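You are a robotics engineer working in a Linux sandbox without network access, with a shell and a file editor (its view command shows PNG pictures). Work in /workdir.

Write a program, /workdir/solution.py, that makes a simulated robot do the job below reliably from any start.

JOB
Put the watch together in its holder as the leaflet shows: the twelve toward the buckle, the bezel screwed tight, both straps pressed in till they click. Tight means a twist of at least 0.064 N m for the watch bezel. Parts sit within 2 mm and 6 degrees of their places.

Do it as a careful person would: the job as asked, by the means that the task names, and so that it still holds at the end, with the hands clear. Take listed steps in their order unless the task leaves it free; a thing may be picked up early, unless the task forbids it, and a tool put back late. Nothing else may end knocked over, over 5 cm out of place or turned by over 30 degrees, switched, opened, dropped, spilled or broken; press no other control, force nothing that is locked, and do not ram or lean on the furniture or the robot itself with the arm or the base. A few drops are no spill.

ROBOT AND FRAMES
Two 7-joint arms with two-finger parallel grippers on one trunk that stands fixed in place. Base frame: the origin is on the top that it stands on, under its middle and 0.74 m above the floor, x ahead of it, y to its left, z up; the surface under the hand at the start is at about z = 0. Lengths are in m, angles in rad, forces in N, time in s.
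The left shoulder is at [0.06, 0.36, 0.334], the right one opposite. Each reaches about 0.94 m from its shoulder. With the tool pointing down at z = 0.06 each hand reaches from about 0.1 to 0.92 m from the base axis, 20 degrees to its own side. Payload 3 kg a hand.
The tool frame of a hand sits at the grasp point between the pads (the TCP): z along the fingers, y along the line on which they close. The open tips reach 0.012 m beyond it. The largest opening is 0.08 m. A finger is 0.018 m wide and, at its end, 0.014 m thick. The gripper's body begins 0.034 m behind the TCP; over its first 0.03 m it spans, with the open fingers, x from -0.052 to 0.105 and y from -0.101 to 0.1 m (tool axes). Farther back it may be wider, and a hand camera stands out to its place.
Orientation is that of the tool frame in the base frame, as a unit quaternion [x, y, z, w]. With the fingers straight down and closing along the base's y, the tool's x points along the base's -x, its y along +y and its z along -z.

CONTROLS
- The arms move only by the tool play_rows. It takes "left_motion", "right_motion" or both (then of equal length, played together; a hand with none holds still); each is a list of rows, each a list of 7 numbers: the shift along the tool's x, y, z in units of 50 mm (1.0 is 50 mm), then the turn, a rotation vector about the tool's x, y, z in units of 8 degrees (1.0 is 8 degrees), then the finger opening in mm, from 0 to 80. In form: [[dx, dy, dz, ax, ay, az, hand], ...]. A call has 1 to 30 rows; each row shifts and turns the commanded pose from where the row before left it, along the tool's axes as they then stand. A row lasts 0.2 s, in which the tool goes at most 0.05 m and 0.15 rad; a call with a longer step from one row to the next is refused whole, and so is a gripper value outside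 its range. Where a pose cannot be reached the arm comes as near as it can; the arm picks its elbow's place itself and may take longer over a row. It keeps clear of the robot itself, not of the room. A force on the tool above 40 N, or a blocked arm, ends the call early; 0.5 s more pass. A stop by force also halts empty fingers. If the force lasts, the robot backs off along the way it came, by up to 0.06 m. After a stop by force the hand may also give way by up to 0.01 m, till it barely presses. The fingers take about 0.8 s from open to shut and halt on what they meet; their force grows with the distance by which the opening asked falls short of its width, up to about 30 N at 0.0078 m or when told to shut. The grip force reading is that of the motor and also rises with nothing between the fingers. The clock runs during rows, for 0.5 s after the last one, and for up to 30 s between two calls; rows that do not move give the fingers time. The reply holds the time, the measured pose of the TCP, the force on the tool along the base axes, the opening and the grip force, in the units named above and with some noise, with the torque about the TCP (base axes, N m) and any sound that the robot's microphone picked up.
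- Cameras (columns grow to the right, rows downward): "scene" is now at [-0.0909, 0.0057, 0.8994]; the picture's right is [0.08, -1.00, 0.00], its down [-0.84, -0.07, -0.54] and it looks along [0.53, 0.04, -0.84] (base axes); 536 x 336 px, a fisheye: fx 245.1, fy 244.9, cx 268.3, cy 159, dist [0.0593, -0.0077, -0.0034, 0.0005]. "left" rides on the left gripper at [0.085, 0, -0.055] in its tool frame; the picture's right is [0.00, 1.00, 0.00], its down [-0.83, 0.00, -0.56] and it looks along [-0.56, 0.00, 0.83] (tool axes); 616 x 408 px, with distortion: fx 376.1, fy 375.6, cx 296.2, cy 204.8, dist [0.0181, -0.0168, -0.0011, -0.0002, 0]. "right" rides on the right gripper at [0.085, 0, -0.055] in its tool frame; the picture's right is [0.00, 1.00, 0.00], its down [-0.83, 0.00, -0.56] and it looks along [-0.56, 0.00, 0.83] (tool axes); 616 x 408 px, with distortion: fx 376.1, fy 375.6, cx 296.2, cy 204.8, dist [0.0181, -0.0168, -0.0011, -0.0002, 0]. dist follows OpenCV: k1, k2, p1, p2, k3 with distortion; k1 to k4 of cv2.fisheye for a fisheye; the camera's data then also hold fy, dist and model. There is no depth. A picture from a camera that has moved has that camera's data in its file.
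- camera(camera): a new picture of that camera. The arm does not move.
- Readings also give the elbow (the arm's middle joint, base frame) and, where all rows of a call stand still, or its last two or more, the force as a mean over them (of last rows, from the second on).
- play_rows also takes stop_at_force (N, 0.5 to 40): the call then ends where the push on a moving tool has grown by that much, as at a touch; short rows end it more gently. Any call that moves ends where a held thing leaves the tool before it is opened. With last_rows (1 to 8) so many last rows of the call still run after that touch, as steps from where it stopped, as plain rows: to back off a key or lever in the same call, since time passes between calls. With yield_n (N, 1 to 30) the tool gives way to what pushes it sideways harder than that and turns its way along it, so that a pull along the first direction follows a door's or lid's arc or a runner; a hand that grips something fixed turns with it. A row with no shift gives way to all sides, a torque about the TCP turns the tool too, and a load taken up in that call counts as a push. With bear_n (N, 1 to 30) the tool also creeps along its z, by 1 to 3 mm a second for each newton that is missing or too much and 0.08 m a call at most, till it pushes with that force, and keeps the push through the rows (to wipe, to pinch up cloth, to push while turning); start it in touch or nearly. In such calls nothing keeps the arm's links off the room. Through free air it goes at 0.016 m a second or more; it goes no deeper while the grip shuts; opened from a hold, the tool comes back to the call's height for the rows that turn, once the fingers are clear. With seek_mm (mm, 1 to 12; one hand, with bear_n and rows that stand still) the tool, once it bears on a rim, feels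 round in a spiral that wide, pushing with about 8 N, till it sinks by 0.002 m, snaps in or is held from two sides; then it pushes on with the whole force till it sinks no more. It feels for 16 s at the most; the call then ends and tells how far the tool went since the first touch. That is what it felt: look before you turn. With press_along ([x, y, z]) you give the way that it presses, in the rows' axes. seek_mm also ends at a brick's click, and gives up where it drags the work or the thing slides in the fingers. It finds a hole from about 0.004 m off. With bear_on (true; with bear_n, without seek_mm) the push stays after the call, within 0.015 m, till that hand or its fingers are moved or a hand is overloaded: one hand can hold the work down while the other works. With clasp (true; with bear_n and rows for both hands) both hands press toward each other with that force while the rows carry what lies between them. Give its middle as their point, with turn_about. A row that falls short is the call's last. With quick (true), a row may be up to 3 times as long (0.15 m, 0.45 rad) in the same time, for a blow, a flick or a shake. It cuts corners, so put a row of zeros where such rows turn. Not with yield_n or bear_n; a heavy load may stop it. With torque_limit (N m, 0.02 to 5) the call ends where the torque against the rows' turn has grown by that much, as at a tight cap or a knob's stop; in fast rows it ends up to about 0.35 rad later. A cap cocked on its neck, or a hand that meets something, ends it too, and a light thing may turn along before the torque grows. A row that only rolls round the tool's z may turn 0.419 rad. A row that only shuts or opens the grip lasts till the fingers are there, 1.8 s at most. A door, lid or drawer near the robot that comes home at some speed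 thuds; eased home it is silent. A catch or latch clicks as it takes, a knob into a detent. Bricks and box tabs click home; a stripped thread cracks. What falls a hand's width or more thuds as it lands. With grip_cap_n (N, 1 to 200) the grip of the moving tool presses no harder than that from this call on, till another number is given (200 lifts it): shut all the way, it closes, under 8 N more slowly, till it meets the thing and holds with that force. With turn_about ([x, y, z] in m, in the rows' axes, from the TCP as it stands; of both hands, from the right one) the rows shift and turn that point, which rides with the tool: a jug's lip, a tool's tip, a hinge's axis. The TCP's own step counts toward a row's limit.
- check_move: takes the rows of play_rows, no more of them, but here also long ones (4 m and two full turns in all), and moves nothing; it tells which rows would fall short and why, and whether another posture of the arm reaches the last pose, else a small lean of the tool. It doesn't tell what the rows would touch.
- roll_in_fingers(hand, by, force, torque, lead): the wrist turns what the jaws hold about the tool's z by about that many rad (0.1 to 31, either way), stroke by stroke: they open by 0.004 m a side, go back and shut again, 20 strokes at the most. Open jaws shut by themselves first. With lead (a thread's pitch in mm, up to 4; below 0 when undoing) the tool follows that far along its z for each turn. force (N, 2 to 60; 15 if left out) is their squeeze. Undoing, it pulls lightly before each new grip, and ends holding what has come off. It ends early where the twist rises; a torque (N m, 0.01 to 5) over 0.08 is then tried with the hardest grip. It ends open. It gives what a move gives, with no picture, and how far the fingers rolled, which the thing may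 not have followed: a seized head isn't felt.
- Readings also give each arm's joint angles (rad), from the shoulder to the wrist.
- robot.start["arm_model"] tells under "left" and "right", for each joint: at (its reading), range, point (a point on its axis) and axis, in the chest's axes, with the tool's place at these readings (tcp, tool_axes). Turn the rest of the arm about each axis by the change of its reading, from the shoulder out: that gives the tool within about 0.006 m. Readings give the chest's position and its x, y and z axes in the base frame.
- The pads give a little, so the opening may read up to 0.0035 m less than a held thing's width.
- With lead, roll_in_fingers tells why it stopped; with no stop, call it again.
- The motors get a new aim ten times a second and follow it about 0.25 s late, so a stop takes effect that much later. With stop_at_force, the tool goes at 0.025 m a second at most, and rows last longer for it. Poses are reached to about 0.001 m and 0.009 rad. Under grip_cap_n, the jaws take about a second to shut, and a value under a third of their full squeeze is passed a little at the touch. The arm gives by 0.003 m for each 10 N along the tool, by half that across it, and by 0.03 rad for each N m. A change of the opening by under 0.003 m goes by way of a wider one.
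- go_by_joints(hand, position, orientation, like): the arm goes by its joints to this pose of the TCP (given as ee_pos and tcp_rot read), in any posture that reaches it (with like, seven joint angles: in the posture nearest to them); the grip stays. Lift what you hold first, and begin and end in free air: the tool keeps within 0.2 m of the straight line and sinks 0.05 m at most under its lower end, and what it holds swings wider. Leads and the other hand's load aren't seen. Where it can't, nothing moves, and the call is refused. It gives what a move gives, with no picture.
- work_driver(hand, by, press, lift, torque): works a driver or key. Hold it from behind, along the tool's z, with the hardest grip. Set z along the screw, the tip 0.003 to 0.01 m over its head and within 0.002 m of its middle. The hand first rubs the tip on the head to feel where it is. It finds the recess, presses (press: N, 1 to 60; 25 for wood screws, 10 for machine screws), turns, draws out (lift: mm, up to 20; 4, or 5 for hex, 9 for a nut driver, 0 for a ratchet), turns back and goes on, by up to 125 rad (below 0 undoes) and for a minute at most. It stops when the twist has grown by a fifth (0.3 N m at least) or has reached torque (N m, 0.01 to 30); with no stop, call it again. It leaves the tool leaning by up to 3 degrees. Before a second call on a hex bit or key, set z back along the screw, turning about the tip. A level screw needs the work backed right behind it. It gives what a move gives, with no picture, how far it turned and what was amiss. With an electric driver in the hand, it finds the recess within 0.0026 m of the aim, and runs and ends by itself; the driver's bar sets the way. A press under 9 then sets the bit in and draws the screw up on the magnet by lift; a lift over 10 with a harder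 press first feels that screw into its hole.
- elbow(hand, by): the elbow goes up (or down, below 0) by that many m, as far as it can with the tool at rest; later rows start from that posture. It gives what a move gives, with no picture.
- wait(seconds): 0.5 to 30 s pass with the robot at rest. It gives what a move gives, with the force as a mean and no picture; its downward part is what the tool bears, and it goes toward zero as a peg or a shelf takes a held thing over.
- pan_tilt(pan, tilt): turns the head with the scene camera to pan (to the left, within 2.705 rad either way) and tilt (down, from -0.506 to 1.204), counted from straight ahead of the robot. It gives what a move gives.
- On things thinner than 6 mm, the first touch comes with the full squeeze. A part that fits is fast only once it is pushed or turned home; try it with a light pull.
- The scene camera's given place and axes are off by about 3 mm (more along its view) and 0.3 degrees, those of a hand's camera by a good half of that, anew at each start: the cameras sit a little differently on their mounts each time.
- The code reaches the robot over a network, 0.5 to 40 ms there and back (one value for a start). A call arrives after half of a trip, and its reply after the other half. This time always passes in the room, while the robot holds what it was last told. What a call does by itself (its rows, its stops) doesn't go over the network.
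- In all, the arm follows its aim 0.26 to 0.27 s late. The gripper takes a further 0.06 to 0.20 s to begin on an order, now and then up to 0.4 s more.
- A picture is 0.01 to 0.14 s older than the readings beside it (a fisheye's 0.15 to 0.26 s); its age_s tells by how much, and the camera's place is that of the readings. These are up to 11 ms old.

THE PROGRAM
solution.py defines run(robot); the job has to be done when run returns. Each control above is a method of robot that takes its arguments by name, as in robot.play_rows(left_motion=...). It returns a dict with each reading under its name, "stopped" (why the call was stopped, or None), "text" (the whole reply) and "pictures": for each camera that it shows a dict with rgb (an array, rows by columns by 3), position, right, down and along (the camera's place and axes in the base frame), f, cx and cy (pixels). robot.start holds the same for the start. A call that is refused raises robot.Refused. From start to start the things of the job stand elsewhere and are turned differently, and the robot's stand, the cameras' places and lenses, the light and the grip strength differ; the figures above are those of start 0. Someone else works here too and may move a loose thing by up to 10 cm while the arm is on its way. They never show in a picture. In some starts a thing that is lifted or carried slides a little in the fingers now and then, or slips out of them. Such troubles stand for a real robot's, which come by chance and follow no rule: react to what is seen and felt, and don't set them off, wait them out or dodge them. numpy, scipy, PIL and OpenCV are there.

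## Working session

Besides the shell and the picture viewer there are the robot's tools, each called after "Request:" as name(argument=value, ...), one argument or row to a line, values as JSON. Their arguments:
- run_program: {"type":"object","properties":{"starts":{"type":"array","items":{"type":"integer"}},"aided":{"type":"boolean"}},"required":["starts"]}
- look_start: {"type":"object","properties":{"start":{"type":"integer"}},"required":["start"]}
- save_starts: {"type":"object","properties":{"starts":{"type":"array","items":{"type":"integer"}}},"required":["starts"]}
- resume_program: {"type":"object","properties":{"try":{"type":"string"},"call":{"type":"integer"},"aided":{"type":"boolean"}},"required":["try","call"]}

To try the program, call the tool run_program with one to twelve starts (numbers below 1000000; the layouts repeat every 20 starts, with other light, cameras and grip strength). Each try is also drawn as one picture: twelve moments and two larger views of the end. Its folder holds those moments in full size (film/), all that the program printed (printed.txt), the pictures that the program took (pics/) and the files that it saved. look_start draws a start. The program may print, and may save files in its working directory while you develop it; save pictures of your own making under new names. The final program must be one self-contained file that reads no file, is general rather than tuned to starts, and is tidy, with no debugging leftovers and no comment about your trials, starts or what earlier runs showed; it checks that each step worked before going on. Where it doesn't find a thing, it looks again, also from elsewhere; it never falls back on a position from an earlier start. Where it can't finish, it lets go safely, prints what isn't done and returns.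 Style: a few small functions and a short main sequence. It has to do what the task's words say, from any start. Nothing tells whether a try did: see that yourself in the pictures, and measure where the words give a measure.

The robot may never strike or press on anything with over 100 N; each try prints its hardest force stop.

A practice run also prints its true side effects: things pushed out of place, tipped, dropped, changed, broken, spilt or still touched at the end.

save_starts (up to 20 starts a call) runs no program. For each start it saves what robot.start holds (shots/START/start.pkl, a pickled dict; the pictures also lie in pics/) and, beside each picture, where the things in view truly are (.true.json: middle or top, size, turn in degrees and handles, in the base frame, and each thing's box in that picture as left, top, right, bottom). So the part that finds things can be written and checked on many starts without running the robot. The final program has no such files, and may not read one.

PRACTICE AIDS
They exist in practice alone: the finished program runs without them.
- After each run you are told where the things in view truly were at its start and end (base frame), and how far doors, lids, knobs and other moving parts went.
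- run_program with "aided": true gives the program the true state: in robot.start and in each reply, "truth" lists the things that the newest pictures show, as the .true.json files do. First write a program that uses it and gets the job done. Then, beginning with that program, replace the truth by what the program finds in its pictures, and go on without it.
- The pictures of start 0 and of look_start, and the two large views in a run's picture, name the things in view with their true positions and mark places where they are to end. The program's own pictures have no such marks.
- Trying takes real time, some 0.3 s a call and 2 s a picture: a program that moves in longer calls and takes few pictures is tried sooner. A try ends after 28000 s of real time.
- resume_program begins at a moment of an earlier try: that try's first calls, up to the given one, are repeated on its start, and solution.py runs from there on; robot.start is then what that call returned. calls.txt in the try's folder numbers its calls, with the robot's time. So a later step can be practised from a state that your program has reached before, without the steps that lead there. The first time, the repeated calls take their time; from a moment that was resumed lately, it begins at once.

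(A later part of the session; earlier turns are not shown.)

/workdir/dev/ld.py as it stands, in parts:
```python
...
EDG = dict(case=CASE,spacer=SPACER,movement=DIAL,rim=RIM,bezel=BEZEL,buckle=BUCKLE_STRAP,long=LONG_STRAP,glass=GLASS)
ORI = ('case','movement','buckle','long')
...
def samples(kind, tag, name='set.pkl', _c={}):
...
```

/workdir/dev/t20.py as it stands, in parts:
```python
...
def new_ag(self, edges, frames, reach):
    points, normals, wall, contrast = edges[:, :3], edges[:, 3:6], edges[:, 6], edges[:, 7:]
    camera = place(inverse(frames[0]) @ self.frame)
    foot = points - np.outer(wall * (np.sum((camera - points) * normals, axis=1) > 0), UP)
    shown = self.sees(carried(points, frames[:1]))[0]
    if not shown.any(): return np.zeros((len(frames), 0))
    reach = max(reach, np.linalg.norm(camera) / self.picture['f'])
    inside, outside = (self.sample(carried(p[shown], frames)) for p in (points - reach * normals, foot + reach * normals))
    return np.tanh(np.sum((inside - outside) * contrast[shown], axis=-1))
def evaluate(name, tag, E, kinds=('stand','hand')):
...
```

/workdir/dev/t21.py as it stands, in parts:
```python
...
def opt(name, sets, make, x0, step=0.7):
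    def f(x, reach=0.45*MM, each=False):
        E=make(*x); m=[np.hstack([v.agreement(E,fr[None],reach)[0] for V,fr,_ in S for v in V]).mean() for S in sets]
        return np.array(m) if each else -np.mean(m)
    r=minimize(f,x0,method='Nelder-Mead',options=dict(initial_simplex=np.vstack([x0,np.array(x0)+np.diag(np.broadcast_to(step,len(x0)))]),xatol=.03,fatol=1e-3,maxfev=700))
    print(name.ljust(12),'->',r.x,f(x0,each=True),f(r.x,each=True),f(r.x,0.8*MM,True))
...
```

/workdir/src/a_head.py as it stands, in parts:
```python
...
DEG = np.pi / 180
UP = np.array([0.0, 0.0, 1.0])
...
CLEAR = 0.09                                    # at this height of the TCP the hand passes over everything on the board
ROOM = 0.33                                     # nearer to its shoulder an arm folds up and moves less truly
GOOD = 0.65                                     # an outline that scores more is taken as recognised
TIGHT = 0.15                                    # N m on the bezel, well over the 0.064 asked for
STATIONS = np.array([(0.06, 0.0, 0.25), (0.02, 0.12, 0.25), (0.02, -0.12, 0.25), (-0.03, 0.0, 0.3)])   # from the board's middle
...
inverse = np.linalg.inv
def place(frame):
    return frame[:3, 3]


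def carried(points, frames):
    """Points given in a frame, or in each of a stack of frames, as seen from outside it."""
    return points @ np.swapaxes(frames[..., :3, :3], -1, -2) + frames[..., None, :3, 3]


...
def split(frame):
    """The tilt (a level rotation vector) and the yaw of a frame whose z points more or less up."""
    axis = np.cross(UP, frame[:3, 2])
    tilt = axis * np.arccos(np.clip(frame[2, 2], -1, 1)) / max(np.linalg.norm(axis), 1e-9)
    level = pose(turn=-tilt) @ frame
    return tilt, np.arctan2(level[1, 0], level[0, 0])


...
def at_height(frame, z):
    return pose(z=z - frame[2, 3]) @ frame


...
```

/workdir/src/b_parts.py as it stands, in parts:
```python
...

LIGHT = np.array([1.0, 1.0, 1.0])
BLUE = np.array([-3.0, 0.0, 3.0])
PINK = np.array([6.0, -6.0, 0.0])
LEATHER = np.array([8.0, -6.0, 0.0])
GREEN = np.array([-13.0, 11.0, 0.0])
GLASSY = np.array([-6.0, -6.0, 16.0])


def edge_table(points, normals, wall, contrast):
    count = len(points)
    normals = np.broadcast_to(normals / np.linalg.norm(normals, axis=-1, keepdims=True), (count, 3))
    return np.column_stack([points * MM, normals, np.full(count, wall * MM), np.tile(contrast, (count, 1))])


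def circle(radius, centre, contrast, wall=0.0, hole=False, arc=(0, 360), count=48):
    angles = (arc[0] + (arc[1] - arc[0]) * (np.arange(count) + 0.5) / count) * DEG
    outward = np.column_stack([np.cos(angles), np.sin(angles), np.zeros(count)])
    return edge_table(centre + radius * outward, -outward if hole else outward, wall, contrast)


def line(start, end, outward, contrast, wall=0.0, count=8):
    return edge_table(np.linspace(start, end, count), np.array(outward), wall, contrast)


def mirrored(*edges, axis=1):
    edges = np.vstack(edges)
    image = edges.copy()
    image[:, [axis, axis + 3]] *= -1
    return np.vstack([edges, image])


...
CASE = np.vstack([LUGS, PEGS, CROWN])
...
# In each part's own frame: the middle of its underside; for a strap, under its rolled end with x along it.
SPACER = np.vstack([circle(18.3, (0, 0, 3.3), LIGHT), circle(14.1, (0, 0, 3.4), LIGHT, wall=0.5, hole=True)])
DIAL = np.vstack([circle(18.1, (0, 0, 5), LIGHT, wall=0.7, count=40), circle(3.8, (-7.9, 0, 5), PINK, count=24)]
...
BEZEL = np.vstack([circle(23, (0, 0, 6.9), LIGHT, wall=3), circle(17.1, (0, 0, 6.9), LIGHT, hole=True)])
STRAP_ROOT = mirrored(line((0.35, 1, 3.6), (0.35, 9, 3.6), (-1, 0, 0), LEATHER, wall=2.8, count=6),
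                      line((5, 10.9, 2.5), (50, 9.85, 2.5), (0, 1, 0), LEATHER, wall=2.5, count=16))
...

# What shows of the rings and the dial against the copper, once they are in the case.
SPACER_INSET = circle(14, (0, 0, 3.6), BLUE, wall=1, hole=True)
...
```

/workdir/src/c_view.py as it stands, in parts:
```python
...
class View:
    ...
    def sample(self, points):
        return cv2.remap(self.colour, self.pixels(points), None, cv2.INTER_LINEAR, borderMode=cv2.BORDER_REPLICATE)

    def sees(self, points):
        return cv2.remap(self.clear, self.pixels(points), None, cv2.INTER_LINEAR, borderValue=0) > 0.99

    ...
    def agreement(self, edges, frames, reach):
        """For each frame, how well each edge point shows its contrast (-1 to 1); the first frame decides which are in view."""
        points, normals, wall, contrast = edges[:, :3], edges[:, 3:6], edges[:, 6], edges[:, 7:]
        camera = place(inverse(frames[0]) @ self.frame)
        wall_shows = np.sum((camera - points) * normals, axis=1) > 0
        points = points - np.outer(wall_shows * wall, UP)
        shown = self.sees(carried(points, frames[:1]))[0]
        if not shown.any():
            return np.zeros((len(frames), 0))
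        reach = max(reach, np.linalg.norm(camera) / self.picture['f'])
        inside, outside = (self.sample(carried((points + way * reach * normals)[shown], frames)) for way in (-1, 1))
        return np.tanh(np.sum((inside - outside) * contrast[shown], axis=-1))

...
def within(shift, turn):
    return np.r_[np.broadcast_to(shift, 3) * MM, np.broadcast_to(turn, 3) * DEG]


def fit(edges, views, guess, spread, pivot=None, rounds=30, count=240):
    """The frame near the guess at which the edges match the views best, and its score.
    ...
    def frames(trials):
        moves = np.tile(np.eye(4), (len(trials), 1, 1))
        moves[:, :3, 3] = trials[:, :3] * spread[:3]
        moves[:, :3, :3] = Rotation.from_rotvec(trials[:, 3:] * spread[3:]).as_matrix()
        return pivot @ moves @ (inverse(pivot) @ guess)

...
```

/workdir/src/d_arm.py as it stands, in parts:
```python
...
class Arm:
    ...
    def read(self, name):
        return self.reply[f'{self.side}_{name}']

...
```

```bash
cd /workdir/dev && cat > t22.py <<'EOF'
from t21 import *
S=lambda tag:[samples('stand',tag),samples('hand',tag)]
SP,BZ,BL,GL=np.array([5.,1,1]),np.array([10.,-2,-5]),np.array([-4.,-2,6]),GLASSY
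opt('spacer',S('spacer'),lambda ro,ri,h,w,wi:np.vstack([circle(ro,(0,0,h),SP,wall=w),circle(ri,(0,0,h),SP,wall=wi,hole=True)]),(18.1,14,4,4,4))
opt('rim',S('rim'),lambda ro,ri,h,w,wi:np.vstack([circle(ro,(0,0,h),BL,wall=w),circle(ri,(0,0,h),BL,wall=wi,hole=True)]),(18.1,15.6,2,2,2))
opt('glass',S('glass'),lambda ro,h,w:circle(ro,(0,0,h),GL,wall=w),(18.1,2,2))
opt('bezel',S('bezel'),lambda ro,ri,h,w,wi:np.vstack([circle(ro,(0,0,h),BZ,wall=w),circle(ri,(0,0,h),BZ,wall=wi,hole=True)]),(23,17,7.5,7,3))
opt('bezel out',S('bezel')+[samples('inset','bezel')],lambda ro,h,w:circle(ro,(0,0,h),BZ,wall=w),(23,7.5,7))
opt('bezel in',S('bezel')+[samples('inset','bezel')],lambda ro,h,w:circle(ro,(0,0,h),BZ,wall=w,hole=True),(17,7.5,3))
opt('dial',S('movement'),lambda r,z,w:circle(r,(0,0,z),SP,wall=w),(18.1,5,1))
opt('flower',S('movement')+[samples('inset','movement')],lambda r,x,y,z:circle(r,(x,y,z),PINK),(3.8,-7.9,0,5))
for x,y in ((-9, 5.2), (-8.7, -5.5), (-4.7, -4.3)):
    opt('leaf',S('movement')+[samples('inset','movement')],lambda r,x,y:circle(r,(x,y,5),-LIGHT),(1.8,x,y))
opt('sp inset in',[samples('inset','spacer')],lambda r,z,w:circle(r,(0,0,z),1.5*BL,wall=w,hole=True),(14,4,4))
opt('sp inset out',[samples('inset','spacer')],lambda r,z,w:circle(r,(0,0,z),1.5*BL,wall=w),(18,4,0))
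opt('dial inset',[samples('inset','movement')],lambda r,z,w:circle(r,(0,0,z),1.5*BL,wall=w),(18,5,0))
opt('rim inset',[samples('inset','rim')],lambda ro,ri,h,w,wi:np.vstack([circle(ro,(0,0,h),BL,wall=w),circle(ri,(0,0,h),BL,wall=wi,hole=True)]),(18.1,15.6,2,2,2))
SS=lambda t:[samples('stand',t),samples('hand',t)]
for t in ('long','buckle'):
    opt('root end',SS(t),lambda x,z,w:mirrored(line((x,1,z),(x,9,z),(-1,0,0),LEATHER,wall=w)),[0.35,3.6,2.8])
    opt('side',SS(t),lambda a,b,z,w:mirrored(line((5,a,z),(50,b,z),(0,1,0),LEATHER,wall=w,count=20)),[10.9,9.85,2.5,2.5])
EOF
time python t22.py
```

```text
spacer       -> [18.12 13.92  3.48  3.91  3.81] [0.99 0.57] [1.   0.64] [1.   0.67]
rim          -> [18.09 15.58  1.54  2.57  2.6 ] [0.94 0.78] [0.95 0.85] [0.99 0.91]
glass        -> [17.93  1.59  3.07] [0.81 0.64] [0.86 0.75] [0.94 0.83]
bezel        -> [23.27 17.01  7.09 11.15  5.44] [0.86 0.61] [0.9  0.77] [0.95 0.82]
bezel out    -> [23.39  6.83 12.47] [0.85 0.61 0.6 ] [0.91 0.74 0.79] [0.96 0.78 0.84]
bezel in     -> [16.99  7.13  5.53] [0.87 0.61 0.92] [0.9  0.79 0.97] [0.94 0.85 0.99]
dial         -> [18.21  4.73  1.41] [1.   0.76] [1.   0.78] [1.   0.83]
flower       -> [ 3.71 -8.07  0.01  4.62] [0.88 0.72 0.84] [0.88 0.75 0.87] [0.97 0.89 0.97]
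leaf         -> [ 1.58 -8.84  5.35] [0.67 0.47 0.5 ] [0.67 0.54 0.58] [0.82 0.67 0.77]
leaf         -> [ 1.6  -8.57 -5.44] [0.67 0.48 0.59] [0.68 0.54 0.65] [0.8  0.67 0.79]
leaf         -> [ 1.59 -4.34 -4.33] [0.68 0.39 0.53] [0.68 0.55 0.68] [0.83 0.66 0.81]
sp inset in  -> [14.05  3.13  4.68] [0.78] [0.85] [0.92]
sp inset out -> [16.99  4.32  7.75] [0.32] [0.84] [0.93]
dial inset   -> [17.41  5.59  1.21] [0.67] [0.81] [0.92]
rim inset    -> [17.86 15.94  1.63  2.6   2.55] [0.92] [0.97] [0.99]
root end     -> [ 4.24  5.93 44.18] [0.97 0.38] [0.99 0.39] [0.99 0.49]
side         -> [10.72 10.12  2.04  4.49] [0.89 0.8 ] [0.91 0.84] [0.96 0.87]
root end     -> [-0.09  3.18  3.82] [0.83 0.92] [0.84 0.95] [0.95 0.95]
side         -> [10.83  9.74  2.42  5.04] [0.89 0.88] [0.91 0.88] [0.96 0.93]
real	0m25.044s
user	0m24.902s
sys	0m0.316s
```

```bash
cd /workdir && python - <<'EOF'
def sub(path, old, new):
    s = open(path).read()
    assert s.count(old) == 1, (path, old, s.count(old))
    open(path, 'w').write(s.replace(old, new))
def between(path, a, b, new):
    s = open(path).read(); i = s.index(a); j = s.index(b, i) if b else len(s)
    open(path, 'w').write(s[:i] + new + s[j:])

sub('src/a_head.py', "ROOM = 0.33 ", "HOVER = 0.076                                   # parts are carried just high enough to show the case beneath them\nROOM = 0.33 ")
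sub('src/a_head.py', "TIGHT = 0.15  ", "TIGHT = 0.12  ")

between('src/c_view.py', "        wall_shows = ", "        return np.tanh", '''        feet = points - np.outer(wall * (np.sum((camera - points) * normals, axis=1) > 0), UP)
        shown = self.sees(carried(points, frames[:1]))[0]
        if not shown.any():
            return np.zeros((len(frames), 0))
        reach = max(reach, np.linalg.norm(camera) / self.picture['f'])
        inside, outside = (self.sample(carried(spots[shown], frames)) for spots in (points - reach * normals, feet + reach * normals))
''')

between('src/b_parts.py', "LIGHT = ", "\n\ndef edge_table", '''LIGHT = np.array([1.0, 1.0, 1.0])
PALE = np.array([5.0, 1.0, 1.0])
BLUE = np.array([-4.0, -2.0, 6.0])
PINK = np.array([6.0, -6.0, 0.0])
COPPER = np.array([10.0, -2.0, -5.0])
LEATHER = np.array([8.0, -6.0, 0.0])
GREEN = np.array([-13.0, 11.0, 0.0])
GLASSY = np.array([-6.0, -6.0, 16.0])
''')
between('src/b_parts.py', "SPACER = ", "STRAP_ROOT = ", '''SPACER = np.vstack([circle(18.1, (0, 0, 3.5), PALE, wall=3.5), circle(14, (0, 0, 3.5), PALE, wall=3.5, hole=True)])
FLOWER = np.vstack([circle(3.7, (-8, 0, 4.7), PINK, count=24)]
                   + [circle(1.6, (x, y, 4.8), -LIGHT, count=6) for x, y in ((-8.9, 5.3), (-8.6, -5.4), (-4.4, -4.3))])
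DIAL = np.vstack([circle(18.2, (0, 0, 4.7), PALE, wall=1.2, count=40), FLOWER])
RIM = np.vstack([circle(18.1, (0, 0, 1.5), BLUE, wall=1.8), circle(15.6, (0, 0, 1.5), BLUE, wall=1.8, hole=True)])
GLASS = circle(18, (0, 0, 1.6), GLASSY, wall=2.2, count=72)
BEZEL = np.vstack([circle(23.2, (0, 0, 7), COPPER, wall=7), circle(17, (0, 0, 7), COPPER, wall=3, hole=True)])
''')
between('src/b_parts.py', "# What shows of", None, '''# What shows of the spacer and the dial against the copper, once they are in the case.
SPACER_INSET = circle(14, (0, 0, 3.5), 1.5 * BLUE, wall=4, hole=True)
DIAL_INSET = np.vstack([circle(17.5, (0, 0, 5.3), 1.5 * BLUE, count=24), FLOWER])
''')
EOF
cd dev && cat > t23.py <<'EOF'
from t20 import *
for tag in ('spacer','movement','rim','glass','bezel','buckle','long'): evaluate(tag,tag,EDG[tag])
evaluate('case','case',CASE,('stand',))
for tag,E in dict(spacer=SPACER_INSET,movement=DIAL_INSET,rim=RIM,bezel=BEZEL).items():
    for other in ('spacer','movement','rim','bezel'):
        R=[]
        for V,f,_ in samples('inset',other):
            f=at_height(f,dict(spacer=.032,movement=.032,rim=.037,bezel=.036)[tag])
            g,q=fit(E,V,f,within(0.7,(0,0,3*(tag in ORI))))
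            R.append(np.r_[place(inverse(f)@g)*1000, split(inverse(f)@g)[1]/DEG,q])
        R=np.array(R); print(tag.ljust(9),'on',other.ljust(9),R.mean(0),'max',np.abs(R[:,:4]).max(0),'q',R[:,4].min().round(2),R[:,4].max().round(2))
EOF
time python t23.py
```

```text
spacer       stand mean [-0.13  0.09 -0.18  0.41  0.23  0.    1.  ] max [0.44 0.46 0.59 0.9  0.6  0.  ] qmin 1.0
spacer       hand  mean [-1.1   0.01  0.98 -0.21 -0.42 -0.    0.71] max [3.62 0.63 4.05 3.31 7.01 0.  ] qmin 0.5
movement     stand mean [-0.38 -0.13 -0.26 -0.37  0.7  -0.02  0.96] max [0.74 0.32 0.93 0.6  1.17 0.41] qmin 0.95
movement     hand  mean [ 0.31 -0.05 -0.29  0.1   0.37  0.07  0.82] max [1.04 0.13 0.65 0.67 1.64 1.35] qmin 0.76
rim          stand mean [ 0.03  0.12 -0.21  1.41 -0.2   0.    0.99] max [0.16 0.32 0.43 1.7  0.45 0.  ] qmin 0.99
rim          hand  mean [-0.21 -0.03  0.1   0.83 -0.07 -0.    0.92] max [0.5  0.05 0.58 2.23 0.37 0.  ] qmin 0.89
glass        stand mean [ 0.11  0.17 -0.58  1.39  0.01  0.    0.95] max [0.34 0.64 1.1  2.31 0.64 0.  ] qmin 0.91
glass        hand  mean [ 0.48 -0.04 -0.27 -0.17 -0.03  0.    0.85] max [1.13 0.49 1.18 0.74 2.15 0.  ] qmin 0.75
bezel        stand mean [-0.05  0.1  -0.16  0.12 -0.28  0.    0.95] max [0.29 0.54 0.94 0.65 1.37 0.  ] qmin 0.84
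bezel        hand  mean [ 1.1  -0.05 -0.23  0.17  1.14  0.    0.96] max [2.12 0.21 1.23 0.6  2.28 0.  ] qmin 0.88
buckle       stand mean [-0.28  0.05 -0.12  0.02  0.28  0.01  0.96] max [0.44 0.43 0.36 0.29 0.59 0.22] qmin 0.94
buckle       hand  mean [ 1.38 -0.1   0.15  0.65  0.45  0.15  0.44] max [3.07 0.42 1.27 1.5  2.3  0.83] qmin 0.42
long         stand mean [ 0.19 -0.06 -0.43 -0.27 -0.4  -0.04  0.96] max [0.42 0.14 0.96 0.45 0.56 0.26] qmin 0.94
long         hand  mean [ 0.34 -0.06 -0.12  0.57  1.3  -0.02  0.87] max [0.49 0.1  0.65 1.24 2.85 0.11] qmin 0.75
case         stand mean [ 0.08 -0.03  0.    0.36  0.4  -0.02  0.92] max [0.31 0.11 0.59 0.67 0.57 0.26] qmin 0.9
spacer    on spacer    [-0.32  0.12 -0.88 -0.    0.94] max [0.73 0.55 1.1  0.  ] q 0.91 0.98
spacer    on movement  [ 0.4   0.9   0.59 -0.    0.15] max [0.8  1.47 1.07 0.  ] q 0.14 0.17
spacer    on rim       [1.34 0.34 1.7  0.   0.6 ] max [2.3  1.64 2.3  0.  ] q 0.55 0.63
spacer    on bezel     [-2.55 -0.44 -0.57  0.    0.06] max [2.92 1.19 1.71 0.  ] q -0.06 0.23
movement  on spacer    [-0.58  0.27 -1.35  0.83  0.35] max [0.75 0.7  1.59 1.94] q 0.31 0.41
movement  on movement  [-0.25 -0.05 -0.38 -0.07  0.92] max [0.53 0.19 0.6  2.06] q 0.91 0.94
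movement  on rim       [-0.06  0.01  0.28  0.52  0.87] max [0.26 0.1  0.53 1.86] q 0.82 0.92
movement  on bezel     [ 0.1   0.01 -0.51  2.16  0.44] max [0.28 0.41 0.59 3.77] q 0.36 0.56
rim       on spacer    [-0.59  0.15 -3.94 -0.    0.39] max [1.2  0.67 4.22 0.  ] q 0.34 0.45
rim       on movement  [-0.09 -0.15 -2.   -0.    0.38] max [0.55 0.44 2.06 0.  ] q 0.37 0.41
rim       on rim       [-0.15  0.04 -0.26  0.    0.99] max [0.42 0.19 0.49 0.  ] q 0.99 1.0
rim       on bezel     [-0.79 -0.14 -0.53  0.    0.07] max [1.25 0.36 0.74 0.  ] q 0.03 0.13
bezel     on spacer    [ 0.97 -0.06 -4.08 -0.    0.74] max [1.4  0.37 4.49 0.  ] q 0.68 0.77
bezel     on movement  [ 1.3  -0.25 -2.9  -0.    0.67] max [1.79 1.06 3.56 0.  ] q 0.63 0.69
bezel     on rim       [ 1.64  1.12 -1.08  0.    0.52] max [1.91 1.3  1.88 0.  ] q 0.51 0.53
bezel     on bezel     [ 0.04  0.09 -0.15  0.    0.88] max [0.26 0.13 0.2  0.  ] q 0.84 0.91
real	0m55.076s
user	0m54.848s
sys	0m0.396s
```

```bash
cd /workdir; ls; cat build.sh; wc -l src/*; cat src/a_head.py src/b_parts.py
```

```text
build.sh
dev
pics
runs
shots
solution.py
src
start0
#!/bin/sh
cd /workdir
cat src/*.py > solution.py
[ "$1" = final ] || cat dev/harness.py >> solution.py
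python -c "import ast;ast.parse(open('solution.py').read())" && wc -l solution.py
   82 src/a_head.py
   79 src/b_parts.py
  122 src/c_view.py
  127 src/d_arm.py
  144 src/e_bench.py
  157 src/f_steps.py
   52 src/g_main.py
  763 total
"""Assembles the watch in its holder: spacer, movement, dial rim, glass, bezel, then both straps."""
from copy import copy
from dataclasses import dataclass
from typing import Callable

import cv2
import numpy as np
from scipy.fft import fft2, ifft2
from scipy.spatial.transform import Rotation

MM = 0.001
DEG = np.pi / 180
UP = np.array([0.0, 0.0, 1.0])
TIP = 12 * MM                                   # the fingertips reach this far beyond the TCP
CLEAR = 0.09                                    # at this height of the TCP the hand passes over everything on the board
HOVER = 0.076                                   # parts are carried just high enough to show the case beneath them
ROOM = 0.33                                     # nearer to its shoulder an arm folds up and moves less truly
GOOD = 0.65                                     # an outline that scores more is taken as recognised
TIGHT = 0.12                                    # N m on the bezel, well over the 0.064 asked for
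STATIONS = np.array([(0.06, 0.0, 0.25), (0.02, 0.12, 0.25), (0.02, -0.12, 0.25), (-0.03, 0.0, 0.3)])   # from the board's middle


class Trouble(Exception):
    """A step cannot go on as planned."""


# ---------------------------------------------------------------- poses (4 x 4 matrices)

def pose(x=0.0, y=0.0, z=0.0, turn=(0.0, 0.0, 0.0)):
    matrix = np.eye(4)
    matrix[:3, :3] = Rotation.from_rotvec(turn).as_matrix()
    matrix[:3, 3] = x, y, z
    return matrix


def spin(angle):
    return pose(turn=angle * UP)


FLIP = pose(turn=(0.0, np.pi, 0.0))             # turns a frame with z up into a tool pointing down
inverse = np.linalg.inv


def place(frame):
    return frame[:3, 3]


def carried(points, frames):
    """Points given in a frame, or in each of a stack of frames, as seen from outside it."""
    return points @ np.swapaxes(frames[..., :3, :3], -1, -2) + frames[..., None, :3, 3]


def apart(one, other):
    return np.linalg.norm(place(one)[:2] - place(other)[:2])


def split(frame):
    """The tilt (a level rotation vector) and the yaw of a frame whose z points more or less up."""
    axis = np.cross(UP, frame[:3, 2])
    tilt = axis * np.arccos(np.clip(frame[2, 2], -1, 1)) / max(np.linalg.norm(axis), 1e-9)
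    level = pose(turn=-tilt) @ frame
    return tilt, np.arctan2(level[1, 0], level[0, 0])


def level(frame):
    return pose(*place(frame)) @ spin(split(frame)[1])


def tool_at(point, yaw, tilt=(0.0, 0.0, 0.0)):
    return pose(*point, turn=tilt) @ spin(yaw) @ FLIP


def at_height(frame, z):
    return pose(z=z - frame[2, 3]) @ frame


def raised(frame, millimetres):
    return pose(z=millimetres * MM) @ frame


def wrap(angle):
    return (angle + np.pi) % (2 * np.pi) - np.pi


# ---------------------------------------------------------------- what the things look like
# An outline is a table of edge points: place, outward normal, height of the wall below it, and the colour
# contrast (inside less outside) that marks it. Lengths are written in mm.

LIGHT = np.array([1.0, 1.0, 1.0])
PALE = np.array([5.0, 1.0, 1.0])
BLUE = np.array([-4.0, -2.0, 6.0])
PINK = np.array([6.0, -6.0, 0.0])
COPPER = np.array([10.0, -2.0, -5.0])
LEATHER = np.array([8.0, -6.0, 0.0])
GREEN = np.array([-13.0, 11.0, 0.0])
GLASSY = np.array([-6.0, -6.0, 16.0])


def edge_table(points, normals, wall, contrast):
    count = len(points)
    normals = np.broadcast_to(normals / np.linalg.norm(normals, axis=-1, keepdims=True), (count, 3))
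    return np.column_stack([points * MM, normals, np.full(count, wall * MM), np.tile(contrast, (count, 1))])


def circle(radius, centre, contrast, wall=0.0, hole=False, arc=(0, 360), count=48):
    angles = (arc[0] + (arc[1] - arc[0]) * (np.arange(count) + 0.5) / count) * DEG
    outward = np.column_stack([np.cos(angles), np.sin(angles), np.zeros(count)])
    return edge_table(centre + radius * outward, -outward if hole else outward, wall, contrast)


def line(start, end, outward, contrast, wall=0.0, count=8):
    return edge_table(np.linspace(start, end, count), np.array(outward), wall, contrast)


def mirrored(*edges, axis=1):
    edges = np.vstack(edges)
    image = edges.copy()
    image[:, [axis, axis + 3]] *= -1
    return np.vstack([edges, image])


# In the tool frame.
OPEN_PADS = mirrored(line((8.2, 41.5, 10.8), (8.2, 48, 10.8), (0, 0, 1), -LIGHT, count=10),
                     line((8.2, 49.55, -3.5), (8.2, 49.55, 9), (0, 1, 0), -LIGHT, count=16),
                     line((7.2, 48.3, -4.7), (-2.8, 48.3, -4.7), (0, 1, 0), -LIGHT, count=12))
FINGER_HULL = MM * np.array([(10, -0.5, 12), (10, 15, 12), (-10, -0.5, 12), (-10, -0.5, -6), (13, 30, -22), (-12, 12, -22)])

# Around the middle of the board.
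MAT = mirrored(mirrored(line((5, 103, 0), (195, 103, 0), (0, 1, 0), GREEN, count=20),
                        line((203, 5, 0), (203, 95, 0), (1, 0, 0), GREEN, count=10)), axis=0)

# In the case's frame: the middle of its mouth, x toward the twelve, the crown at -y.
LUGS = mirrored(mirrored(line((23, 14, -7), (29.5, 14, -7), (0, 1, 0), LIGHT),
                         line((30.1, 11.8, -6), (30.1, 13, -6), (1, 0, 0), LIGHT, wall=0.8, count=2),
                         line((29, 1, -9.9), (29, 9, -9.9), (1, 0, 0), LIGHT, wall=1.7, count=4)), axis=0)
PEGS = mirrored(mirrored(circle(2.7, (19.8, 17.7, -7), LIGHT, arc=(0, 180), count=5)), axis=0)
CROWN = mirrored(line((0.5, -27, -7.3), (2.2, -27, -7.3), (0, -1, 0), LIGHT, count=4),
                 line((3.2, -25, -7.3), (3.2, -26.3, -7.3), (1, 0, 0), LIGHT, count=2), axis=0)
CASE = np.vstack([LUGS, PEGS, CROWN])
HEAD = circle(23, (0, 0, 2), LIGHT)[:, :3]      # the bezel's top, which hides some of the above

# In each part's own frame: the middle of its underside; for a strap, under its rolled end with x along it.
SPACER = np.vstack([circle(18.1, (0, 0, 3.5), PALE, wall=3.5), circle(14, (0, 0, 3.5), PALE, wall=3.5, hole=True)])
FLOWER = np.vstack([circle(3.7, (-8, 0, 4.7), PINK, count=24)]
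                   + [circle(1.6, (x, y, 4.8), -LIGHT, count=6) for x, y in ((-8.9, 5.3), (-8.6, -5.4), (-4.4, -4.3))])
DIAL = np.vstack([circle(18.2, (0, 0, 4.7), PALE, wall=1.2, count=40), FLOWER])
RIM = np.vstack([circle(18.1, (0, 0, 1.5), BLUE, wall=1.8), circle(15.6, (0, 0, 1.5), BLUE, wall=1.8, hole=True)])
GLASS = circle(18, (0, 0, 1.6), GLASSY, wall=2.2, count=72)
BEZEL = np.vstack([circle(23.2, (0, 0, 7), COPPER, wall=7), circle(17, (0, 0, 7), COPPER, wall=3, hole=True)])
STRAP_ROOT = mirrored(line((0.35, 1, 3.6), (0.35, 9, 3.6), (-1, 0, 0), LEATHER, wall=2.8, count=6),
                      line((5, 10.9, 2.5), (50, 9.85, 2.5), (0, 1, 0), LEATHER, wall=2.5, count=16))
BUCKLE_STRAP = np.vstack([STRAP_ROOT, mirrored(line((74.2, 2.5, 2.7), (74.2, 8, 2.7), (1, 0, 0), LEATHER, count=5),
                                               line((77, 9.1, 1.5), (86, 9.1, 1.5), (0, -1, 0), LIGHT, count=5),
                                               line((77, 11.8, 1.5), (86, 11.8, 1.5), (0, 1, 0), LIGHT, count=5),
                                               line((89.3, 2, 1.5), (89.3, 8, 1.5), (1, 0, 0), LIGHT, count=3))])
LONG_STRAP = np.vstack([STRAP_ROOT, mirrored(line((76, 9.5, 2.6), (94, 9.15, 2.6), (0, 1, 0), LEATHER, wall=2.5, count=10),
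                                             line((96.5, 8.7, 2.5), (104.5, 3.6, 2.5), (2, 3, 0), LEATHER, wall=2.5))])

# What shows of the spacer and the dial against the copper, once they are in the case.
SPACER_INSET = circle(14, (0, 0, 3.5), 1.5 * BLUE, wall=4, hole=True)
DIAL_INSET = np.vstack([circle(17.5, (0, 0, 5.3), 1.5 * BLUE, count=24), FLOWER])
```

```bash
cd /workdir; cat src/c_view.py src/d_arm.py
```

```text
# ---------------------------------------------------------------- seeing

class View:
    """A picture with its camera; colours are kept as logarithms, so that contrasts do not depend on the light."""

    def __init__(self, picture):
        self.picture = picture
        self.frame = np.eye(4)
        self.frame[:3] = np.column_stack([picture[key] for key in ('right', 'down', 'along', 'position')])
        self.colour = np.log(cv2.GaussianBlur(picture['rgb'].astype(np.float32), (0, 0), 0.7) + 8)
        self.clear = np.ones(self.colour.shape[:2], np.float32)

    def pixels(self, points):
        x, y, z = np.moveaxis((points - place(self.frame)) @ self.frame[:3, :3], -1, 0)
        x, y, k = x / np.maximum(z, MM), y / np.maximum(z, MM), self.picture['dist']
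        square = x * x + y * y
        if self.picture['model'] == 'fisheye':
            angle = np.arctan(np.sqrt(square))
            gain = angle * np.polyval([*k[3::-1], 1], angle ** 2) / np.sqrt(square + 1e-12)
            x, y = x * gain, y * gain
        else:
            gain = np.polyval([k[4], k[1], k[0], 1], np.minimum(square, 2))
            x, y = (x * gain + 2 * k[2] * x * y + k[3] * (square + 2 * x * x),
                    y * gain + 2 * k[3] * x * y + k[2] * (square + 2 * y * y))
        u, v = self.picture['f'] * x + self.picture['cx'], self.picture['fy'] * y + self.picture['cy']
        return np.stack([u, v], -1).astype(np.float32)

    def sample(self, points):
        return cv2.remap(self.colour, self.pixels(points), None, cv2.INTER_LINEAR, borderMode=cv2.BORDER_REPLICATE)

    def sees(self, points):
        return cv2.remap(self.clear, self.pixels(points), None, cv2.INTER_LINEAR, borderValue=0) > 0.99

    def seen_from(self, frame):
        """The same picture, taken by a camera at another frame."""
        view = copy(self)
        view.frame = frame
        return view

    def without(self, points):
        """The same picture, blind to all that lies within the hull of these points."""
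        view = copy(self)
        view.clear = cv2.fillConvexPoly(self.clear.copy(), cv2.convexHull(self.pixels(points).astype(np.int32)), 0)
        return view

    def agreement(self, edges, frames, reach):
        """For each frame, how well each edge point shows its contrast (-1 to 1); the first frame decides which are in view."""
        points, normals, wall, contrast = edges[:, :3], edges[:, 3:6], edges[:, 6], edges[:, 7:]
        camera = place(inverse(frames[0]) @ self.frame)
        feet = points - np.outer(wall * (np.sum((camera - points) * normals, axis=1) > 0), UP)
        shown = self.sees(carried(points, frames[:1]))[0]
        if not shown.any():
            return np.zeros((len(frames), 0))
        reach = max(reach, np.linalg.norm(camera) / self.picture['f'])
        inside, outside = (self.sample(carried(spots[shown], frames)) for spots in (points - reach * normals, feet + reach * normals))
        return np.tanh(np.sum((inside - outside) * contrast[shown], axis=-1))

    def slopes(self, ground, contrast):
        """Over a level grid of points, the way a contrast rises (as complex numbers); strong and weak edges count nearly alike."""
        tone = cv2.GaussianBlur(self.sample(ground) @ np.float32(contrast), (0, 0), 0.7)
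        slope = 2.5 * (np.gradient(tone, axis=0) + 1j * np.gradient(tone, axis=1))
        return slope / np.hypot(1, np.abs(slope)) * self.sees(ground)


def score(edges, views, frames, reach=0.8 * MM):
    found = np.hstack([view.agreement(edges, frames, reach) for view in views])
    return found.sum(axis=1) / max(found.shape[1], 0.6 * len(edges))


def within(shift, turn):
    return np.r_[np.broadcast_to(shift, 3) * MM, np.broadcast_to(turn, 3) * DEG]


def fit(edges, views, guess, spread, pivot=None, rounds=30, count=240):
    """The frame near the guess at which the edges match the views best, and its score.

    It evolves a cloud of trial frames; spread is the guess's uncertainty along and about the pivot's axes."""
    pivot = guess @ pose(*edges[:, :3].mean(axis=0)) if pivot is None else pivot
    random = np.random.default_rng(0)
    mean, cloud = np.zeros(6), np.eye(6)

    def frames(trials):
        moves = np.tile(np.eye(4), (len(trials), 1, 1))
        moves[:, :3, 3] = trials[:, :3] * spread[:3]
        moves[:, :3, :3] = Rotation.from_rotvec(trials[:, 3:] * spread[3:]).as_matrix()
        return pivot @ moves @ (inverse(pivot) @ guess)

    for reach in np.geomspace(1.5 * MM, 0.3 * MM, rounds):
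        trials = np.vstack([mean, random.multivariate_normal(mean, cloud, count)])
        merit = score(edges, views, frames(trials), reach) - 0.003 * np.sum(trials ** 2, axis=1)
        best = trials[np.argsort(-merit)[:count // 10]]
        cloud = 0.5 * cloud + 0.5 * (best - mean).T @ (best - mean) / len(best)
        mean = best.mean(axis=0)
    return frames(mean[None])[0], score(edges, views, frames(mean[None]))[0]


def stencil(edges, yaw, shape, cell):
    """The inward normals (as complex numbers) of an outline turned by yaw, drawn around the corner of a grid."""
    points, normals = ((edges[:, first] + 1j * edges[:, first + 1]) * np.exp(1j * yaw) for first in (0, 3))
    image = np.zeros(shape, np.complex64)
    np.add.at(image, (np.rint(points.real / cell).astype(int), np.rint(points.imag / cell).astype(int)), -normals)
    return image


def candidates(edges, views, centre, yaws, cell=1.5 * MM, count=5):
    """The level frames around the centre at which the outline matches the views best."""
    steps = np.arange(-200, 200) * cell
    grounds = [np.stack(np.broadcast_arrays(centre[0] + steps[:, None], centre[1] + steps, height), -1)
               for height in np.arange(2, 48, 6) * MM]
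    groups = [edges[(edges[:, 7:] == contrast).all(axis=1)] for contrast in np.unique(edges[:, 7:], axis=0)]
    slopes = [fft2([sum(view.slopes(ground, group[0, 7:]) for view in views) for ground in grounds]) for group in groups]
    match = np.array([ifft2(sum(slope * fft2(stencil(group, yaw, slope.shape[1:], cell)).conj()
                                for slope, group in zip(slopes, groups))).real.copy() for yaw in yaws])
    best, frames = match.max(axis=(0, 1)), []
    for _ in range(count):
        i, j = np.unravel_index(best.argmax(), best.shape)
        turn, level = np.unravel_index(match[:, :, i, j].argmax(), match.shape[:2])
        frames.append(pose(*grounds[level][i, j] - edges[:, 2].mean() * UP) @ spin(yaws[turn]))
        best[max(i - 10, 0):i + 10, max(j - 10, 0):j + 10] = 0
    return frames


# ---------------------------------------------------------------- the arms

class Arm:
    def __init__(self, robot, side):
        self.robot, self.side = robot, side
        self.sign = 1 if side == 'right' else -1
        self.shoulder = np.array([0.06, -0.36 * self.sign])
        self.reply = robot.start
        self.width = 80.0
        self.mount, self.trust = None, -1.0
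        self.calibrate(View(robot.start['pictures'][side]))

    def read(self, name):
        return self.reply[f'{self.side}_{name}']

    def tool(self):
        return pose(*self.read('ee_pos'), turn=Rotation.from_quat(self.read('tcp_rot')).as_rotvec())

    def holding(self):
        return self.width == 0 and self.read('opening') > 10 * MM

    def calibrate(self, view):
        """Finds how the camera sits on the hand, from where it sees the wide open fingers."""
        tool, quality = fit(OPEN_PADS, [view], self.tool(), within(2.5, 0.2), pivot=self.tool(), rounds=40)
        if quality > self.trust:
            self.mount, self.trust = inverse(tool) @ view.frame, quality

    def look(self):
        view = View(self.robot.camera(camera=self.side)['pictures'][self.side])
        if self.trust < 0.85 and self.width == 80:
            self.calibrate(view)
        finger = FINGER_HULL + [0, self.read('opening') / 2, 0]
        return view.seen_from(self.mount).without(finger).without(finger * [1, -1, 1]).seen_from(self.tool() @ self.mount)

    def room(self, route):
        return min(ROOM, *(np.linalg.norm(place(tool)[:2] - self.shoulder) for tool in route))

    def bearing(self, point):
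        dx, dy = point[:2] - self.shoulder
        return np.arctan2(dy, dx)

    def state(self, tool):
        """Place, tilt and yaw of a tool pose, the yaw counted within the travel of the wrist."""
        tilt, yaw = split(tool @ FLIP)
        middle = self.sign * 125 * DEG
        return np.r_[place(tool), tilt, middle + wrap(yaw - middle)]

    def strain(self, tool):
        """How far the wrist is from its easiest turn."""
        return abs(self.state(tool)[6] - self.sign * 90 * DEG)

    def rows(self, goals, step, turn=0.12):
        rows, here = [], self.tool()
        for goal in goals:
            start, end = self.state(here), self.state(goal)
            change = end - start
            count = max(np.linalg.norm(change[:3]) / step, np.linalg.norm(change[3:]) / turn, 1)
            for state in np.linspace(start, end, int(np.ceil(count)) + 1)[1:]:
                there = tool_at(state[:3], state[6], state[3:6])
                move = inverse(here) @ there
                roll = Rotation.from_matrix(move[:3, :3]).as_rotvec()
                rows.append(np.r_[place(move) / (50 * MM), roll / (8 * DEG), self.width].tolist())
                here = there
        return rows

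    def reaches(self, *goals):
        rows = self.rows(goals, step=0.15, turn=0.6)
        return 'every row is in reach' in self.robot.check_move(**{f'{self.side}_motion': rows})['text']

    def play(self, rows, rest=1, **options):
        """Plays the rows and some still ones; tells why they were stopped, if they were."""
        rows = rows + [[0.0] * 6 + [self.width]] * rest
        for first in range(0, len(rows), 30):
            self.reply = self.robot.play_rows(**{f'{self.side}_motion': rows[first:first + 30]}, **options)
            if self.reply['stopped']:
                break
        if 'left the tool' in (self.reply['stopped'] or ''):
            raise Trouble('it slipped out of the fingers')
        return self.reply['stopped']

    def move(self, *goals, step=0.04):
        stopped = self.play(self.rows(goals, min(step, 0.015) if self.holding() else step))
        if stopped or np.linalg.norm(place(self.tool()) - place(goals[-1])) > 12 * MM:
            raise Trouble(f'the {self.side} hand did not get where it should ({stopped})')

    def feel(self, goal, force=3.0, step=3 * MM):
        """Goes slowly to the goal; tells whether something was touched on the way."""
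        return bool(self.play(self.rows([goal], step), stop_at_force=force))

    def settle(self, goal, tolerance, tries=12):
        """Small corrections till the TCP is within so many mm of the goal along each of its axes."""
        for _ in range(tries):
            error = place(inverse(self.tool()) @ goal)
            off = np.abs(error) > np.multiply(tolerance, MM)
            if not off.any():
                break
            shift = off * np.sign(error) * np.maximum(0.7 * np.abs(error), 0.3 * MM)
            self.move(self.tool() @ pose(*shift))

    def rise(self, height=CLEAR):
        if self.tool()[2, 3] < height - 5 * MM:
            self.move(at_height(self.tool(), height), step=0.015)

    def grip(self, width, rest=1, **options):
        self.width = float(width)
        self.play([], rest, **options)

    def swing(self, tool, like):
        self.reply = self.robot.go_by_joints(
            hand=self.side, position=place(tool).tolist(),
            orientation=Rotation.from_matrix(tool[:3, :3]).as_quat().tolist(), like=[float(q) for q in like])
        if self.reply['stopped']:
            raise Trouble(f'the {self.side} arm was stopped ({self.reply["stopped"]})')

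    def park(self, facing=None):
        """Up and out of the way, with the narrow side of the shoulder toward the given point."""
        if self.tool()[2, 3] < 0.3:
            self.move(at_height(self.tool(), 0.36))
        turn = 0.0 if facing is None else self.sign * self.bearing(facing)
        self.swing(tool_at((0.40, -0.42 * self.sign, 0.58), 0.0), [turn, -0.6, -turn, 2.0, 0.0, 1.7, 0.0])

    def come(self, point):
        """From the parking place to high above the point."""
        turn = self.sign * self.bearing(point)
        self.swing(tool_at((*point[:2], 0.34), self.sign * 90 * DEG), [turn, -0.2, 0.0, 2.3, 0.0, 1.0, turn - 90 * DEG])
```

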